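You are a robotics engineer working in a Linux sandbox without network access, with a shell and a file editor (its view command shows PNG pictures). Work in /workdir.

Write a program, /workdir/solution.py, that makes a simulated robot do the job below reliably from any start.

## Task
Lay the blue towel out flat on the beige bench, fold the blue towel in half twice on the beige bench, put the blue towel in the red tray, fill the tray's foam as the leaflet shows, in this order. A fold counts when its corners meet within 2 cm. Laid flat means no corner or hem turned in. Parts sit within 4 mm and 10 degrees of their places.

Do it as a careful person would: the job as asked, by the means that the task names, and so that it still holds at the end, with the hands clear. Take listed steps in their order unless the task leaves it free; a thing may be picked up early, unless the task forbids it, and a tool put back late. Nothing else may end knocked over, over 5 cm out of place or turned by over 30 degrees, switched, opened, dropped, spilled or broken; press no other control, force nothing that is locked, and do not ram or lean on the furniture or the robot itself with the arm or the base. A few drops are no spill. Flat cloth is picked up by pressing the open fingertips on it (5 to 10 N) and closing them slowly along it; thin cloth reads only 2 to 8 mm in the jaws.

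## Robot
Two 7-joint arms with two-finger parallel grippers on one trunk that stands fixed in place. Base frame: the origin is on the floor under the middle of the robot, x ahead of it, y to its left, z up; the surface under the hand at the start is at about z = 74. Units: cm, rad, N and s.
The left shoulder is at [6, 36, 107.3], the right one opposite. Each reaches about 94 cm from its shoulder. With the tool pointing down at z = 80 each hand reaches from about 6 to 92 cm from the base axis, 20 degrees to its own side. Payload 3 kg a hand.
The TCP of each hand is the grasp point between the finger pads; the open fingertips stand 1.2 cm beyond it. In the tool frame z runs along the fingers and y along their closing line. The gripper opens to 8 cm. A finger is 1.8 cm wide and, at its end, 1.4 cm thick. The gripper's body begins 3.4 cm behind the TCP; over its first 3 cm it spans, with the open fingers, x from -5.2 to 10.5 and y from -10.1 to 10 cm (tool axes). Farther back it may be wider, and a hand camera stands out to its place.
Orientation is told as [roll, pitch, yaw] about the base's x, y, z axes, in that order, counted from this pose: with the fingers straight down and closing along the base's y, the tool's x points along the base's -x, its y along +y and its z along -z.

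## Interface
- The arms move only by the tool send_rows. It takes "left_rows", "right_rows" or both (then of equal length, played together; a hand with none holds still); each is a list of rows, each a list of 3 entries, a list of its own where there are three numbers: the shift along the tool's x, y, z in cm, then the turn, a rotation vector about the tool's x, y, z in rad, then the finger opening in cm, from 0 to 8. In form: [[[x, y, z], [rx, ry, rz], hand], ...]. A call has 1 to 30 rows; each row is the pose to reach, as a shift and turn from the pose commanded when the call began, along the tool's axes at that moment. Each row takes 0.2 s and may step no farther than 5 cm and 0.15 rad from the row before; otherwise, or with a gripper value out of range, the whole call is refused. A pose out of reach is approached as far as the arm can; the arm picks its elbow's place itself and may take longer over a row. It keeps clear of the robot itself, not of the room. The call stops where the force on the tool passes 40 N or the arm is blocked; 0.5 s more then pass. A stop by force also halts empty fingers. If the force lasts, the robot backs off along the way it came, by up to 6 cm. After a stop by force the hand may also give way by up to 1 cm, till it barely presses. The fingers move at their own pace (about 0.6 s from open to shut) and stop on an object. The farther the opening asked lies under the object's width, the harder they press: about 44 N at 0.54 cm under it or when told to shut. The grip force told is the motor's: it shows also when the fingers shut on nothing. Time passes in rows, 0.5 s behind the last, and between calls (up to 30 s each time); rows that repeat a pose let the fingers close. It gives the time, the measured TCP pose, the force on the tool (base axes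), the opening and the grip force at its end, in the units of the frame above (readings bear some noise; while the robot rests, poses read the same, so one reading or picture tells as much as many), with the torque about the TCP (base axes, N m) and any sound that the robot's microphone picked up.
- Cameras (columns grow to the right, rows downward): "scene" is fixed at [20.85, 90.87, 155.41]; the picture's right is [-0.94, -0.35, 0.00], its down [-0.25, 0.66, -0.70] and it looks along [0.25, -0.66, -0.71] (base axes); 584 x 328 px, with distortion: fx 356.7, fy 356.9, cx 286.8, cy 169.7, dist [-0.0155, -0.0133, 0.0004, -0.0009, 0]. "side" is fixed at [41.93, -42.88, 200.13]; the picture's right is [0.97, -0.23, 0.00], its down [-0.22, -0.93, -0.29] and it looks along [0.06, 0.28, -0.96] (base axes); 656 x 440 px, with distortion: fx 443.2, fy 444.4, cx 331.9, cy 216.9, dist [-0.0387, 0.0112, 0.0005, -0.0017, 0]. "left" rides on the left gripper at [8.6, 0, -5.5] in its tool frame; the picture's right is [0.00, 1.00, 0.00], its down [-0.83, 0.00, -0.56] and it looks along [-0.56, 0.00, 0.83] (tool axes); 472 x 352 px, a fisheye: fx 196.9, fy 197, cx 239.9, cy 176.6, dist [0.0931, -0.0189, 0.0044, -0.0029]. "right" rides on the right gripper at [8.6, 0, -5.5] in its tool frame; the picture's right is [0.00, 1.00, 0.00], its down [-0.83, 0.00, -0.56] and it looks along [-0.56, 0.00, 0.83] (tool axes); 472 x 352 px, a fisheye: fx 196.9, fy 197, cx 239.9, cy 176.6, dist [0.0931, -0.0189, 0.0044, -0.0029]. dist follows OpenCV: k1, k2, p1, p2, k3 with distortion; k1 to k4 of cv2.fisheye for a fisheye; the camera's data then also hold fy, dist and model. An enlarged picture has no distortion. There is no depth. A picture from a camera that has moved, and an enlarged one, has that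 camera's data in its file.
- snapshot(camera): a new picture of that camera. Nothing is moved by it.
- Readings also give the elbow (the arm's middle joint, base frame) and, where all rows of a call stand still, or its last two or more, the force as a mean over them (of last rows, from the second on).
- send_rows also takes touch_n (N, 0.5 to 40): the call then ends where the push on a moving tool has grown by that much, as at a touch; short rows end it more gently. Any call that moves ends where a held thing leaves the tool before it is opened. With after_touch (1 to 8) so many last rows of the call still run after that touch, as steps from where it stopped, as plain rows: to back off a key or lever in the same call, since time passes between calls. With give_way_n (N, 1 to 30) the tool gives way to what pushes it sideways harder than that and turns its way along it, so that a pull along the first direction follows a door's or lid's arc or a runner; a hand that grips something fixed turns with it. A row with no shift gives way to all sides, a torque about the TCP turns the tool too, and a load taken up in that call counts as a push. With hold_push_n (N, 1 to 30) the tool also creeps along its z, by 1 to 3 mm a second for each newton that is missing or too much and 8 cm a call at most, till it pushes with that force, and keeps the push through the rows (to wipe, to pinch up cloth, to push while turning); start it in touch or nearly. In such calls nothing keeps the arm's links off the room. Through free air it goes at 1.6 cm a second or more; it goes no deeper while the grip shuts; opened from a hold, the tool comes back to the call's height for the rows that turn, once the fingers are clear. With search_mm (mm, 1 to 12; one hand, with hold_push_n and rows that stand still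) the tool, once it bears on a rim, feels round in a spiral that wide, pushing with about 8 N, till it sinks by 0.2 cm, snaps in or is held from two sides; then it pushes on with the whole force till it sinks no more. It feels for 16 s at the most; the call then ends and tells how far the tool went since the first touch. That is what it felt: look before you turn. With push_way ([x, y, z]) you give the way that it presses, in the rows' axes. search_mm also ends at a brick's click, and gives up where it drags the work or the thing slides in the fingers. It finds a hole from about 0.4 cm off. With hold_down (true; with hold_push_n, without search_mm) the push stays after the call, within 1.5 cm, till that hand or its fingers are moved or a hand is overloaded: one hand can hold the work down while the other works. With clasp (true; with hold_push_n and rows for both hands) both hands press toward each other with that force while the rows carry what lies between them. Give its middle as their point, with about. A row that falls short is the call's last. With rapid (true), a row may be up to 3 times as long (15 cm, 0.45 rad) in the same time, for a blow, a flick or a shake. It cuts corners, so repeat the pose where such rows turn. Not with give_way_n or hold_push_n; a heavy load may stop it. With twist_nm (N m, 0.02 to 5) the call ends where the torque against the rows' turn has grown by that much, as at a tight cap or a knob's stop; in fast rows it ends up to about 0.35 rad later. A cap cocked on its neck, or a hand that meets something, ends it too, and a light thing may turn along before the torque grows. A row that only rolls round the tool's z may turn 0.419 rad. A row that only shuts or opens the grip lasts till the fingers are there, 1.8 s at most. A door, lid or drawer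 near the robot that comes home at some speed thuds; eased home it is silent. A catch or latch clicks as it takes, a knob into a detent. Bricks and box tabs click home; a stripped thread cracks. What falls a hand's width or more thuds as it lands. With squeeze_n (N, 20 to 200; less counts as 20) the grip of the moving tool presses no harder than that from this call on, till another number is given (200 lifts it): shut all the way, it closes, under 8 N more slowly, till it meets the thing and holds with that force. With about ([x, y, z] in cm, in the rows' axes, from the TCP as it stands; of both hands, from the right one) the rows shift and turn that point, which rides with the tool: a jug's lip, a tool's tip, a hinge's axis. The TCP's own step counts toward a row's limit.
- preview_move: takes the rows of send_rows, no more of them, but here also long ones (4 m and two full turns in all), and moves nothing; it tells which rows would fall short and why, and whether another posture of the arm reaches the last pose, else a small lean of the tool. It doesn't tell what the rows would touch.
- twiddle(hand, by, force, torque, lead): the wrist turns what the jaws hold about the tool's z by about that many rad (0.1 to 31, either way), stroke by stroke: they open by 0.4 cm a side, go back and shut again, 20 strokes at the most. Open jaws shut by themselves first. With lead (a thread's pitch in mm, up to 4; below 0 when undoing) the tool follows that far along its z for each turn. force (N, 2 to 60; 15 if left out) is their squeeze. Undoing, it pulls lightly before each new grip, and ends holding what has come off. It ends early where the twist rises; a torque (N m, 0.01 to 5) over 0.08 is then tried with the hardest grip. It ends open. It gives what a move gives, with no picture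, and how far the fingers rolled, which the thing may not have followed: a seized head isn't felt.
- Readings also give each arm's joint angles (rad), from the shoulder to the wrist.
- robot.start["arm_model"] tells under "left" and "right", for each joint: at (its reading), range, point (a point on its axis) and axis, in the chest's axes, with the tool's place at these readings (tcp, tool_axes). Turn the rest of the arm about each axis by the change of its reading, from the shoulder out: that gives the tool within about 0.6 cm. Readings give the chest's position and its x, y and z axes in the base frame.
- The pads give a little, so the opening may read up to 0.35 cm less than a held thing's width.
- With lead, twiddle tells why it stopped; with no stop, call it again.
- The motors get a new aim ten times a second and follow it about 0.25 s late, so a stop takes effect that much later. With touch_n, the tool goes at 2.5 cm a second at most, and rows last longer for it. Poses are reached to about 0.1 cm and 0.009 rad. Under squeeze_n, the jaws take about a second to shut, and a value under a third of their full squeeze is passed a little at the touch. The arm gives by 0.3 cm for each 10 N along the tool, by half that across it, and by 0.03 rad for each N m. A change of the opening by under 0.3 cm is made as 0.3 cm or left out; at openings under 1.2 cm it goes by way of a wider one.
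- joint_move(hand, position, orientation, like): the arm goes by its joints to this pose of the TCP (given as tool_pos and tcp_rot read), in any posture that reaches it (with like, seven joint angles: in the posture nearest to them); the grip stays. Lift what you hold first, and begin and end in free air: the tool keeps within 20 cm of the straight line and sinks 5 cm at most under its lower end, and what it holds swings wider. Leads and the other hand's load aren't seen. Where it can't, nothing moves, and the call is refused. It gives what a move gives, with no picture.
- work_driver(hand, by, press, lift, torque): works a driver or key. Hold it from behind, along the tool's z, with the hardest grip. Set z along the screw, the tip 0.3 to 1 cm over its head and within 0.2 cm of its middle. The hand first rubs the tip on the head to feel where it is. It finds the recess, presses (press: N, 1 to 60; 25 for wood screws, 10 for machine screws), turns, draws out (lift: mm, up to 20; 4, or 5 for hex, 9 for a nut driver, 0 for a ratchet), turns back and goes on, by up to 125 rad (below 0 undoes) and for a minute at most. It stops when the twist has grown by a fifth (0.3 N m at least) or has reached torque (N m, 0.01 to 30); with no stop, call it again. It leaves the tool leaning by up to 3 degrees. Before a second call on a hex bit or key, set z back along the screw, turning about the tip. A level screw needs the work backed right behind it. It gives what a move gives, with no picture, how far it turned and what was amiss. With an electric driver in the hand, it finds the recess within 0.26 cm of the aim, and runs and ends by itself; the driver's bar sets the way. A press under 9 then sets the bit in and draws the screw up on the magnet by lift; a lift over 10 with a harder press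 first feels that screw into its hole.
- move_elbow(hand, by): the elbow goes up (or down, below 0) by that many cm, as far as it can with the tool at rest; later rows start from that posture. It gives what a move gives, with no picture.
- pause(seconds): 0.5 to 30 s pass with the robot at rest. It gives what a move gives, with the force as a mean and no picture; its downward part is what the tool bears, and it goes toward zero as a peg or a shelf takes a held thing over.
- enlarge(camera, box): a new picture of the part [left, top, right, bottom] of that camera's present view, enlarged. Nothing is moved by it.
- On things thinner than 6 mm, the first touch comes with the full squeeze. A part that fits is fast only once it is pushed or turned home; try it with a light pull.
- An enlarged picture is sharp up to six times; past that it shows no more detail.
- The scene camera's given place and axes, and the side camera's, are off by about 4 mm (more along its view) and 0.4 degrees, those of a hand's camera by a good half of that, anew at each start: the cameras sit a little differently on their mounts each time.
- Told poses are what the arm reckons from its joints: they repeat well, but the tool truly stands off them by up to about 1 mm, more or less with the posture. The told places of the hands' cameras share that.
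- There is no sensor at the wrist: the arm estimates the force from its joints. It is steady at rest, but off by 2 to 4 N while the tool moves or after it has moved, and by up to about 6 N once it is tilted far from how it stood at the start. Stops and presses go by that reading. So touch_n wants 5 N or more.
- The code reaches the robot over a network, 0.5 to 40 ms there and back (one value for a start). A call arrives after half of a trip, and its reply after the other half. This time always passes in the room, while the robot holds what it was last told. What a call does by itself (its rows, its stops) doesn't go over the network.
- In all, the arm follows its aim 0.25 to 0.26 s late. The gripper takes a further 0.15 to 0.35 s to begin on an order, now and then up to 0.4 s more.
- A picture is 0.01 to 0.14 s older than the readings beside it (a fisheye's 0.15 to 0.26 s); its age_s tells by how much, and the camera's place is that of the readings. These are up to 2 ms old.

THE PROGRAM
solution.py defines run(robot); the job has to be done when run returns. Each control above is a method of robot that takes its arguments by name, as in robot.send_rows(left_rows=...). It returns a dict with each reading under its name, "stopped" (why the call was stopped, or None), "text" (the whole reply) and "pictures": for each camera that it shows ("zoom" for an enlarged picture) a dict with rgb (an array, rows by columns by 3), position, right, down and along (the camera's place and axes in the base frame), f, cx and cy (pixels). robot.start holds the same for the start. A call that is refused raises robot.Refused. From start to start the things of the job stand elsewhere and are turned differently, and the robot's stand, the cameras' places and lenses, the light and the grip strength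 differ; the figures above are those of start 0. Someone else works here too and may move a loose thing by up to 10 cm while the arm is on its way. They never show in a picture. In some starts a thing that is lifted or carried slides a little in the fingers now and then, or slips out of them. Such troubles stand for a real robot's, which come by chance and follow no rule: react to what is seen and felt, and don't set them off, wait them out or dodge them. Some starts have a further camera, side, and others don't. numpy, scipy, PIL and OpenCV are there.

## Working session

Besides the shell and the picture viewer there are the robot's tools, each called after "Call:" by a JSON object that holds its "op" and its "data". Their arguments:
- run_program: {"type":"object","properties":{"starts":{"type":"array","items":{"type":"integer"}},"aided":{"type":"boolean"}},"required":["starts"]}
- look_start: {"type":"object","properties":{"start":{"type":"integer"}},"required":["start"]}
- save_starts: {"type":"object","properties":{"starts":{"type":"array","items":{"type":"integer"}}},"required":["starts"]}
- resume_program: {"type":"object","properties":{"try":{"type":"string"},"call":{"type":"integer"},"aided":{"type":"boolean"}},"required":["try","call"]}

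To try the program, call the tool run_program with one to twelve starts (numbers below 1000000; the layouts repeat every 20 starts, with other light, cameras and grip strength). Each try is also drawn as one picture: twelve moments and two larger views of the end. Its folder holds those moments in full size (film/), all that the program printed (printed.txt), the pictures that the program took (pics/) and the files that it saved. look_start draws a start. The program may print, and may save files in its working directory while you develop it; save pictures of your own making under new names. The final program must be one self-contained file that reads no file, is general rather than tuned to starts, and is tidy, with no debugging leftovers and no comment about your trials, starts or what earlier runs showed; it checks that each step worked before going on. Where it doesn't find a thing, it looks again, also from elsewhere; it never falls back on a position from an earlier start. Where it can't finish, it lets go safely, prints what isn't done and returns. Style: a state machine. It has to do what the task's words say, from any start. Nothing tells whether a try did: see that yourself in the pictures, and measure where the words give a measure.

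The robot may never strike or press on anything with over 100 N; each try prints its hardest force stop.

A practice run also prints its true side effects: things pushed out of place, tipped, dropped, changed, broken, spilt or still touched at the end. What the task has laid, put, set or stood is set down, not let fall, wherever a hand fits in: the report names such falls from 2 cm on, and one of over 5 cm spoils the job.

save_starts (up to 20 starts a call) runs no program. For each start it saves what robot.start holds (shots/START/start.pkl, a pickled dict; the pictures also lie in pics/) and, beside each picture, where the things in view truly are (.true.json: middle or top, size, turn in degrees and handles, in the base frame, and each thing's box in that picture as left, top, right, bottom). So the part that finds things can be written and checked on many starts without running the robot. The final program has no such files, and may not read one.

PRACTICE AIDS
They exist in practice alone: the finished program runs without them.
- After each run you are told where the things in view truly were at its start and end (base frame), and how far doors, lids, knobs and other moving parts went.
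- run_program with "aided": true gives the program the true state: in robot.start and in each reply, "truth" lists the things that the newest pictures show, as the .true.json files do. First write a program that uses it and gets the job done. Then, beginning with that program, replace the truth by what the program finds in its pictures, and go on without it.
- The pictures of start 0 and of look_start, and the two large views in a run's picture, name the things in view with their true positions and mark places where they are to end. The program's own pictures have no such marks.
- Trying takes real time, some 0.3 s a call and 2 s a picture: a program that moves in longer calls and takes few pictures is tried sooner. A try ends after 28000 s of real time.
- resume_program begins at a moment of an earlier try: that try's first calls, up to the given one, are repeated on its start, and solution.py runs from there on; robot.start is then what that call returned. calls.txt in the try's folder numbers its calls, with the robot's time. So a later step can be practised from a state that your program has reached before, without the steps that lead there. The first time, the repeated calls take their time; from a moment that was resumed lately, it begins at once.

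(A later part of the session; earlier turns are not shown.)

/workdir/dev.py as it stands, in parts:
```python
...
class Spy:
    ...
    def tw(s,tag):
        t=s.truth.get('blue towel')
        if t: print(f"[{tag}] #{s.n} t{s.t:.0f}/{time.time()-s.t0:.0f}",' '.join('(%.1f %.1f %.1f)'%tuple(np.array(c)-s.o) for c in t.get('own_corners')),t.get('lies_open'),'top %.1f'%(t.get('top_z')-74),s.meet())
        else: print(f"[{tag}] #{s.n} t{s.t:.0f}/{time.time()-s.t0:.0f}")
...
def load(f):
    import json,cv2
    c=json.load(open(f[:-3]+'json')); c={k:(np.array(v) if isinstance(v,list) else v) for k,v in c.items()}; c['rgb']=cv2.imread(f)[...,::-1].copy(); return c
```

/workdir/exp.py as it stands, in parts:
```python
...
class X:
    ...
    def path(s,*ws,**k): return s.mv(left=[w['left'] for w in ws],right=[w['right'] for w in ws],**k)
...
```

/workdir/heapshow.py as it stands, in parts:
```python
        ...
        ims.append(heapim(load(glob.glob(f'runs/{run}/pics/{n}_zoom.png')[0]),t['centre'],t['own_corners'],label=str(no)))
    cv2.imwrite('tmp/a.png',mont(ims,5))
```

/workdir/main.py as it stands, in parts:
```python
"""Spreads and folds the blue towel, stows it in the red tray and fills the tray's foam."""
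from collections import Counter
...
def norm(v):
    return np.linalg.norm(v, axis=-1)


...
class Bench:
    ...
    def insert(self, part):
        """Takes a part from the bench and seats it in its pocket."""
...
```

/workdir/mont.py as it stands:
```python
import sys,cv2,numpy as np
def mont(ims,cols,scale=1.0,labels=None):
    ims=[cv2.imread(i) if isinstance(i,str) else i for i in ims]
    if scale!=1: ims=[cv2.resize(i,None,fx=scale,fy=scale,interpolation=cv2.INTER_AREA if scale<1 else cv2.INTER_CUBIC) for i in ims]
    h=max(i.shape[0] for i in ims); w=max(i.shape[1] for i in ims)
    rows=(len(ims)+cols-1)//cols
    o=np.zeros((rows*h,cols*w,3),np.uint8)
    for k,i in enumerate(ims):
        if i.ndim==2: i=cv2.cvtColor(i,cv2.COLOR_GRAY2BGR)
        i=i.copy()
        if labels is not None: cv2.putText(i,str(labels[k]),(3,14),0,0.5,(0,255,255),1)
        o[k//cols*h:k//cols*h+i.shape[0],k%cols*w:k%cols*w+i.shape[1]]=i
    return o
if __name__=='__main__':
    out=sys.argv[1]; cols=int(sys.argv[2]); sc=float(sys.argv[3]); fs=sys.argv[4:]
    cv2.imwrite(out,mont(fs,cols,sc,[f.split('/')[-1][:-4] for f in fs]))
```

```bash
cd /workdir; for r in 038 040 041 049 051; do echo $r; for d in runs/${r}_*; do echo "  $d $(stat -c '%w' $d/log.txt 2>/dev/null| cut -c12-19) $(stat -c '%y' $d/calls.log | cut -c12-19) $(tail -1 $d/calls.log | cut -c1-5) $(grep -o ' t[0-9]*/[0-9]*' $d/log.txt | tail -1)"; done; done; ls runs/059_start164 runs/05[78]*/*.pkl
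```

```text
038
  runs/038_start121 11:16:07 11:27:00 173 e 
  runs/038_start124 11:16:07 11:29:31 162 e 
  runs/038_start125 11:16:07 11:17:13 25 se 
  runs/038_start131 11:16:07 11:22:22 104 s 
  runs/038_start138 11:16:07 11:17:34 31 se 
  runs/038_start139 11:16:07 11:22:48 120 s 
040
  runs/040_start141 11:49:07 11:55:44 84 se  t141/395
  runs/040_start143 11:49:07 11:51:11 49 en 
  runs/040_start144 11:49:07 11:53:26 71 se  t96/199
  runs/040_start151 11:49:07 11:55:16 68 se  t111/328
  runs/040_start158 11:49:07 11:56:05 78 se  t109/218
  runs/040_start159 11:49:07 11:52:02 58 se  t81/160
041
  runs/041_start140 12:07:02 12:11:35 55 se  t61/136
  runs/041_start144 12:07:01 12:18:54 116 s  t183/616
  runs/041_start151 12:07:02 12:17:02 89 se  t150/550
  runs/041_start153 12:07:02 12:16:45 80 se  t124/466
  runs/041_start158 12:07:01 12:19:45 128 s  t209/666
  runs/041_start159 12:07:01 12:20:17 114 e  t218/796
049
  runs/049_start144 13:32:39 13:39:10 100 s  t143/346
  runs/049_start151 13:32:41 13:37:40 68 se  t119/294
  runs/049_start153 13:32:40 13:39:27 78 en  t128/375
  runs/049_start158 13:32:39 13:41:54 112 e  t200/515
051
  runs/051_start164 13:58:04 14:17:06 173 e  t297/1142
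  runs/051_start165 13:58:48 14:00:42 48 se 
  runs/051_start171 13:58:02 14:15:01 137 s  t222/755
  runs/051_start172 13:58:03 14:15:10 147 e  t261/1027
  runs/051_start173 13:58:04 14:14:30 124 e  t231/986
  runs/051_start178 13:58:06 14:07:45 107 s  t202/570
  runs/051_start179 13:58:04 14:00:35 59 se  t78/143
  runs/051_start193 13:58:46 14:14:17 126 e  t231/931
runs/057_start164/flat.pkl
runs/057_start164/fold1.pkl
runs/057_start164/fold2.pkl
runs/057_start164/laid.pkl
runs/057_start164/state108.pkl
runs/057_start164/state132.pkl
runs/057_start164/state64.pkl
runs/057_start164/state84.pkl
runs/057_start164/state91.pkl
runs/057_start171/flat.pkl
runs/057_start171/laid.pkl
runs/057_start171/state40.pkl
runs/057_start171/state61.pkl
runs/057_start171/state68.pkl
runs/057_start173/flat.pkl
runs/057_start173/fold1.pkl
runs/057_start173/fold2.pkl
runs/057_start173/laid.pkl
runs/057_start173/state31.pkl
runs/057_start173/state49.pkl
runs/057_start173/state58.pkl
runs/057_start173/state75.pkl
runs/057_start173/state99.pkl
runs/057_start178/flat.pkl
runs/057_start178/fold1.pkl
runs/057_start178/fold2.pkl
runs/057_start178/laid.pkl
runs/057_start178/state108.pkl
runs/057_start178/state132.pkl
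runs/057_start178/state66.pkl
runs/057_start178/state84.pkl
runs/057_start178/state91.pkl
runs/058_start164/berth.pkl
runs/058_start164/flat.pkl
runs/058_start164/fold1.pkl
runs/058_start164/fold2.pkl
runs/058_start164/laid.pkl
runs/058_start164/state109.pkl
runs/058_start164/state125.pkl
runs/058_start164/state137.pkl
runs/058_start164/state160.pkl
runs/058_start164/state64.pkl
runs/058_start164/state84.pkl
runs/058_start164/state91.pkl
runs/058_start164/stowed.pkl
runs/058_start171/flat.pkl
runs/058_start171/fold1.pkl
runs/058_start171/laid.pkl
runs/058_start171/state40.pkl
runs/058_start171/state59.pkl
runs/058_start171/state66.pkl
runs/058_start171/state86.pkl
runs/058_start173/flat.pkl
runs/058_start173/fold1.pkl
runs/058_start173/laid.pkl
runs/058_start173/state31.pkl
runs/058_start173/state51.pkl
runs/058_start173/state58.pkl
runs/058_start173/state76.pkl
runs/058_start178/flat.pkl
runs/058_start178/fold1.pkl
runs/058_start178/laid.pkl
runs/058_start178/state106.pkl
runs/058_start178/state62.pkl
runs/058_start178/state81.pkl
runs/058_start178/state88.pkl

runs/059_start164:
berth.pkl
calls.log
calls.txt
film
film.png
flat.pkl
fold1.pkl
fold2.pkl
laid.pkl
log.txt
pics
printed.txt
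solution.py
state110.pkl
state125.pkl
state137.pkl
state159.pkl
state64.pkl
state84.pkl
state91.pkl
stowed.pkl
```

```bash
cd /workdir; cat > tmp/t_lines.py <<'E'
import sys,glob,pickle; sys.path.insert(0,'/workdir')
from main import *
from mont import mont
from scipy.ndimage import gaussian_filter
def creases(rim,rgb,origin,res=0.1):
    inside=np.zeros(rgb.shape[:2],np.uint8); cv2.fillPoly(inside,[((rim-origin)/res).astype(np.int32)],1)
    depth=cv2.distanceTransform(inside,cv2.DIST_L2,5)*res
    shade=np.log(cv2.GaussianBlur(rgb[...,1:].astype(np.float32).sum(-1)+20,(0,0),1.0))
    k=cv2.getStructuringElement(cv2.MORPH_ELLIPSE,(7,7))
    groove=cv2.morphologyEx(shade,cv2.MORPH_CLOSE,k)-shade
    gx,gy=np.gradient(shade,res); g=np.hypot(gx,gy)
    return depth,groove,g
ims=[]
for f in sorted(sum((glob.glob('runs/0%s*/%s.pkl'%(r,t)) for r in sys.argv[1].split(',') for t in sys.argv[2].split(',')),[])):
    (o,truth)=pickle.load(open(f,'rb'))
    if not isinstance(o,tuple): continue
    rim,rgb,origin=o
    depth,groove,g=creases(rim,rgb,origin)
    c=np.array(truth['blue towel']['own_corners']); d=sorted(np.linalg.norm(c[i]-c[k]) for i in range(4) for k in range(i))
    m=depth>1.0
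    print(f[5:],'meet %.1f %.1f'%(d[1],d[-1]),'groove>.04 %.1f  >.08 %.1f'%tuple(((groove>t)&m).sum()*.01 for t in(.04,.08)),'grad>.3 %.1f >.6 %.1f'%tuple(((g>t)&m).sum()*.01 for t in(.3,.6)))
    v=np.dstack([np.clip(groove*2500,0,255),np.clip(g*300,0,255),m*60]).astype(np.uint8)
    im=np.vstack([cv2.resize(rgb[...,::-1].copy(),(300,300)),cv2.resize(v[...,::-1].copy(),(300,300))]); cv2.putText(im,f[5:8]+f[14:-4]+' %.1f'%d[-1],(3,14),0,.5,(0,255,255),1); ims.append(im)
cv2.imwrite('tmp/a.png',mont(ims,6))
E
python tmp/t_lines.py 58,59 fold2,stowed
```

```text
058_start164/fold2.pkl meet 0.9 17.4 groove>.04 14.8  >.08 9.5 grad>.3 23.7 >.6 10.8
058_start164/stowed.pkl meet 9.1 16.4 groove>.04 12.5  >.08 5.7 grad>.3 22.2 >.6 9.2
059_start164/fold2.pkl meet 0.7 1.5 groove>.04 0.0  >.08 0.0 grad>.3 0.0 >.6 0.0
059_start164/stowed.pkl meet 0.8 2.1 groove>.04 4.9  >.08 2.6 grad>.3 9.8 >.6 2.1
059_start171/fold2.pkl meet 1.3 2.2 groove>.04 0.0  >.08 0.0 grad>.3 0.0 >.6 0.0
059_start171/stowed.pkl meet 4.8 12.2 groove>.04 0.0  >.08 0.0 grad>.3 0.1 >.6 0.0
059_start173/fold2.pkl meet 5.0 17.5 groove>.04 18.3  >.08 10.3 grad>.3 32.1 >.6 9.2
059_start173/stowed.pkl meet 2.5 8.4 groove>.04 6.3  >.08 2.4 grad>.3 7.7 >.6 1.3
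```

View /workdir/tmp/a.png

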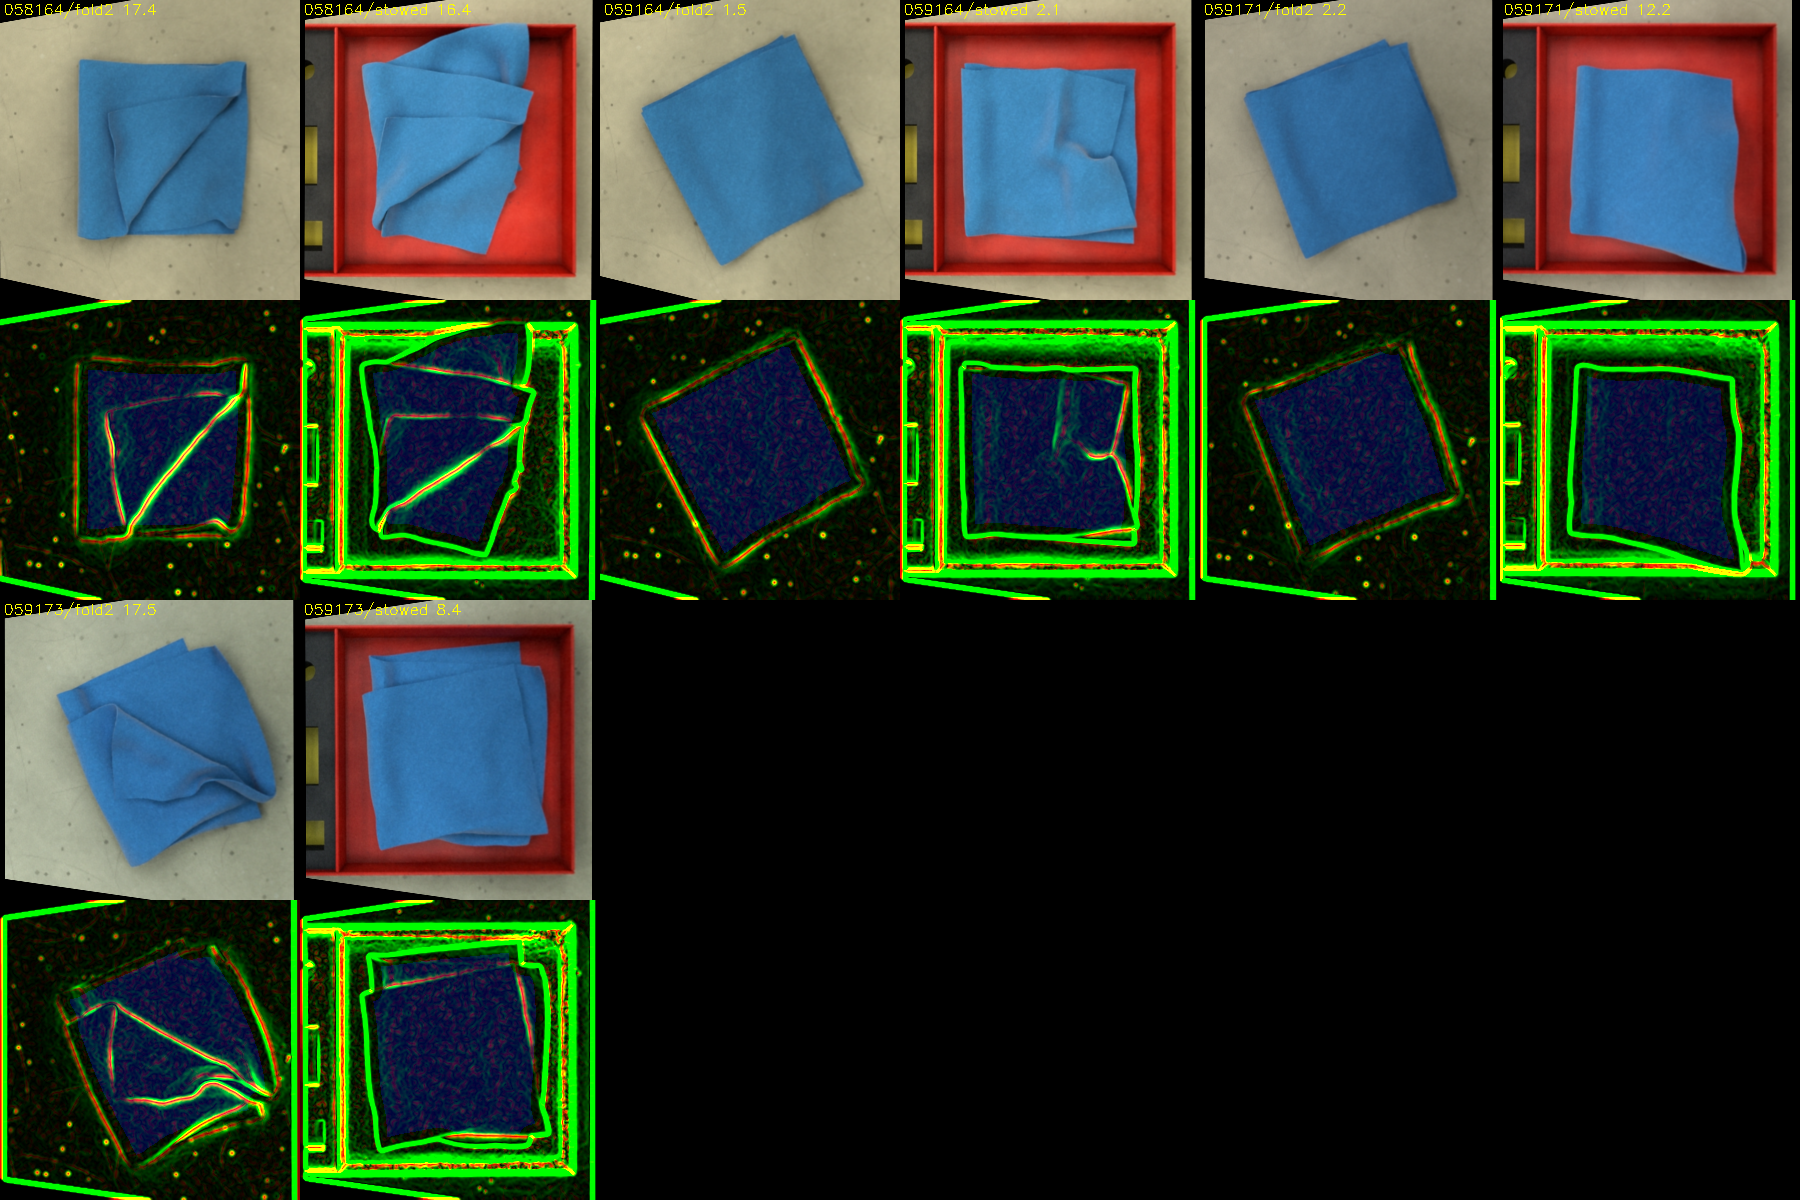

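```bash
cd /workdir; cat runs/051_start179/log.txt | cut -c1-250; sed -n '56,60p' runs/051_start179/calls.log | cut -c1-700; echo; cat runs/051_start165/log.txt | cut -c1-250; sed -n '10,22p' runs/051_start165/calls.log | cut -c1-330; echo; cat runs/040_start143/log.txt | cut -c1-200;  cat runs/040_start141/log.txt | cut -c1-200; cat runs/041_start140/log.txt | cut -c1-200
```

```text
take l thr 2.0 [58.7 24.6 77.8  0.5 -0.   0. ] 0.0 set 0.03 2.2
take l air 1.8 [56.5 19.8 77.2  1.2 -0.   0. ] -0.3 set 0.00 2.05
[heap] #55 t78/143 (32.5 26.8 0.1) (37.0 21.3 2.2) (30.7 12.9 0.1) (17.0 34.0 0.2) 0.3 top 5.8 
@55 t78
  hem 2.1 [array([22.5, 19. ,  1.1, -1.7,  0. , -0. ]), array([21. , 10.5,  1.3,  1.2,  0.2, -0.1])]
  !!59 stopped in row 16 (left hand):  limit at 43 N (hand on the other arm)
ABORT a move was cut short
56 preview_move  !! left hand would fall short: row 3,4 (row 3: the arm would meet the other arm; short by 1.7 cm and 0.07 rad; another posture of the arm reaches the last pose) / right hand would fall short: row 3,4 (row 3: the arm would meet the other arm; short by 0.9 cm and 0.052 rad; another posture of the arm reaches the last pose)
57 preview_move  !! left hand would fall short: row 6,7,8,9 (row 6: the arm would meet the other arm; short by 1.8 cm and 0.07 rad; another posture of the arm reaches the last pose) / right hand would fall short: row 7 (row 7: the arm would meet the other arm; short by 2.4 cm and 0.0 rad; another posture of the arm reaches the last pose)
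58 preview_move  !! every row is in reach
59 send_rows  t82.0 |l16 [63.4,12.9,85.74] [0.0,-0.07,-1.74] w4.0 F[0.6,-2.7,-0.6] q[-0.7,1.2,1.3,1.9,-1.2,1.1,-0.7] |r16 [61.59,4.66,81.52] [0.0,-0.19,1.21] w4.0 F[0.7,-4.5,-1.3] q[-0.3,1.2,1.1,1.7,-1.2,0.9,-0.0] !! stopped in row 16 (left hand): the force on the tool passed its limit at 43 N (the readings are from after the stop) (hand on the other arm); the commanded pose is now the measured one

take l oil 0.6 [51.1 11.4 78.3 -3.9 -0.5 -0.5] 1.0   !!22 left hand: row 2 (row 2: joint 6, 7 at its end; short by 1.4 cm and 0.017 rad)
SETBACK a finger met something by the oil bottle
take l oil 0.5 [51.1 11.4 78.3 -3.9 -0.5 -0.5] 1.0   !!35 left hand: row 3 (row 3: joint 3, 7 at its end; short by 0.3 cm and 0.175 rad)
SETBACK a move was cut short
take l oil 0.0 [51.1 11.5 78.3 -3.7 -0.4 -0.6] 1.0   !!48 left hand: row 3 (row 3: joint 3, 7 at its end; short by 0.2 cm and 0.087 rad)
SETBACK a move was cut short
ABORT a move was cut short
10 send_rows  t11.5 |l3 [50.42,27.45,108.24] [-0.0,0.3,0.0] w7.99 F[0.3,-0.7,0.4] q[0.1,-0.1,0.1,2.1,0.1,1.4,0.1]
11 enlarge camera=left box=[112,41,255,164]
12 enlarge camera=left box=[224,41,367,164]
13 enlarge camera=left box=[116,133,255,237]
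14 enlarge camera=left box=[224,133,364,237]
15 send_rows  t16.0 |l16 [50.46,11.49,86.97] [0.0,0.0,-1.34] w7.99 F[-0.7,0.9,0.8] q[0.3,0.2,0.2,2.4,-0.1,0.5,-0.8]
16 enlarge camera=left box=[154,46,356,229]
17 send_rows  t18.9 |l10 [50.76,11.9,87.0] [0.0,0.0,-2.26] w7.99 F[0.6,-0.4,-0.9] q[0.2,0.2,0.3,2.4,-0.1,0.6,-1.7]
18 enlarge camera=left box=[122,18,352,238]
19 send_rows  t22.6 |l14 [51.02,11.8,87.04] [0.0,0.0,2.52] w7.99 F[-0.4,1.4,-0.4] q[-0.1,0.3,0.6,2.4,-0.3,0.6,-3.1]
20 enlarge camera=left box=[121,20,348,237]
21 send_rows  t25.5 |l6 [51.1,11.41,84.6] [0.0,0.7,2.39] w4.8 F[1.4,0.0,-0.7] q[-0.1,0.5,0.5,2.6,-0.1,-0.6,-3.5]
22 send_rows touch_n=8 t26.7 |l5 [51.22,11.4,83.51] [0.01,0.69,2.39] w4.8 F[1.0,0.6,1.9] q[-0.2,0.6,0.6,2.6,-0.0,-0.6,-3.6] !! left hand out of reach,approached as far as the arm can: row 2 (row 2: joint 6,7 at its end (1 is at the shoulder); short by 1.4 cm and 0.017 rad)

take l oil 1.8 [62.6 29.3 78.3 -1.7  0.7 -0.1] 0.8 set 0.03 3.12
take l bit -0.6 [72.4 26.9 77.5 -0.6  0.   0. ] 0.0 SETBACK no room to take the bit case
take l bit -0.6 [72.4 26.9 77.5 -0.5  0.   0. ] 0.0 SETBACK no room to take the bit case
take l bit -0.6 [72.3 27.  77.5 -0.5  0.   0. ] 0.0 SETBACK no room to take the bit case
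ABORT no room to take the bit case
take l oil 1.6 [42.1 17.8 78.3 -0.6  0.4  0.6] 1.3 set 0.01 3.1
take l air -0.7 [65.8 10.6 78.4 -0.8  0.   0. ] 1.0 set 0.05 2.0
take l air -0.2 [67.  14.6 77.5  0.3 -0.   0. ] 0.0 set -0.02 2.16
take l ear 1.7 [40.9 25.8 77.   0.3 -0.   0. ] 0.0 set 1.45 2.51
lane 15.4 [33.05 37.11]
[heap] #83 t141/395 (25.4 63.8 0.1) (23.8 55.1 0.1) (17.8 39.5 0.5) (7.9 53.1 0.6) 0.29 top 5.3
@83 t141
  !!84 right hand: row 2 (row 2: the arm would meet the other arm; short by 4.3 cm and 0.07 rad)
ABORT a move was cut short
take l bit 0.6 [62.6 14.9 77.2 -0.1  0.   0. ] -1.6 set 0.04 5.37
[heap] #41 t61/136 (17.5 23.5 0.1) (25.8 18.3 1.8) (18.1 12.1 0.1) (1.4 26.1 0.1) 0.3 top 6.0
@41 t61
  hem 1.8 [array([ 4. , 12. ,  1.1, -1.6,  0. ,  0. ]), array([18.2,  0.8,  1.1,  1.5, -0. ,  0. ])]
  press [(75.38, 10), (75.37, 6)] lifted [0.28, 0.25]
  !!55 stopped in row 2 (left hand): the held thing left the tool
ABORT a move was cut short
```

```bash
cd /workdir; python - <<'E'
import pickle,numpy as np,cv2,glob
from mont import mont
T=pickle.load(open('data/truth.pkl','rb'))
ims=[]
for n in range(20):
    t=T[n]; edge=t['beige bench_top']['top'][0]-23.75; ty=t['red tray']['centre'][1]+11.5
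    im=np.full((270,480,3),235,np.uint8); S=4.6
    P=lambda x,y:(int(390-(y-ty)*S),int(245-(x-edge)*S))
    cv2.line(im,P(edge,-100),P(edge,100),(0,0,0),1); cv2.rectangle(im,P(edge+3,ty),P(edge+38,ty-23),(0,0,200),1)
    cv2.line(im,P(edge,ty+41.5),P(edge+40,ty+41.5),(160,160,160),1)
    L=t['leaflet']; yaw=np.radians(L['yaw']+90); c=np.array(L['centre'][:2]); u=np.array([np.cos(yaw),np.sin(yaw)]); v=np.array([-u[1],u[0]]); a=c-u*6.6-v*21
    cv2.line(im,P(*a),P(*(a+v*42)),(0,120,0),2)
    for k,(nm,r,col) in enumerate((('oil bottle',1.6,(0,0,255)),('grease tin',2.4,(0,160,0)),('bit case',2.2,(0,140,255)),('threadlock bottle',1.15,(255,0,0)),('air coupling',1,(0,160,160)),('earplug case',1.4,(200,0,160)))):
        cv2.circle(im,P(*t[nm]['centre'][:2]),int(r*S),col,-1)
    w=t['blue towel']; cv2.circle(im,P(*w['centre'][:2]),int(10*S),(220,150,50),1)
    for q in w['own_corners']: cv2.circle(im,P(*q[:2]),2,(220,100,0),-1)
    cv2.putText(im,'%d (%d,%.1f)'%(n,round(edge),ty),(3,14),0,.5,(0,0,0),1); ims.append(im)
cv2.imwrite('tmp/a.png',mont(ims,4))
E
```

```text
(no output)
```

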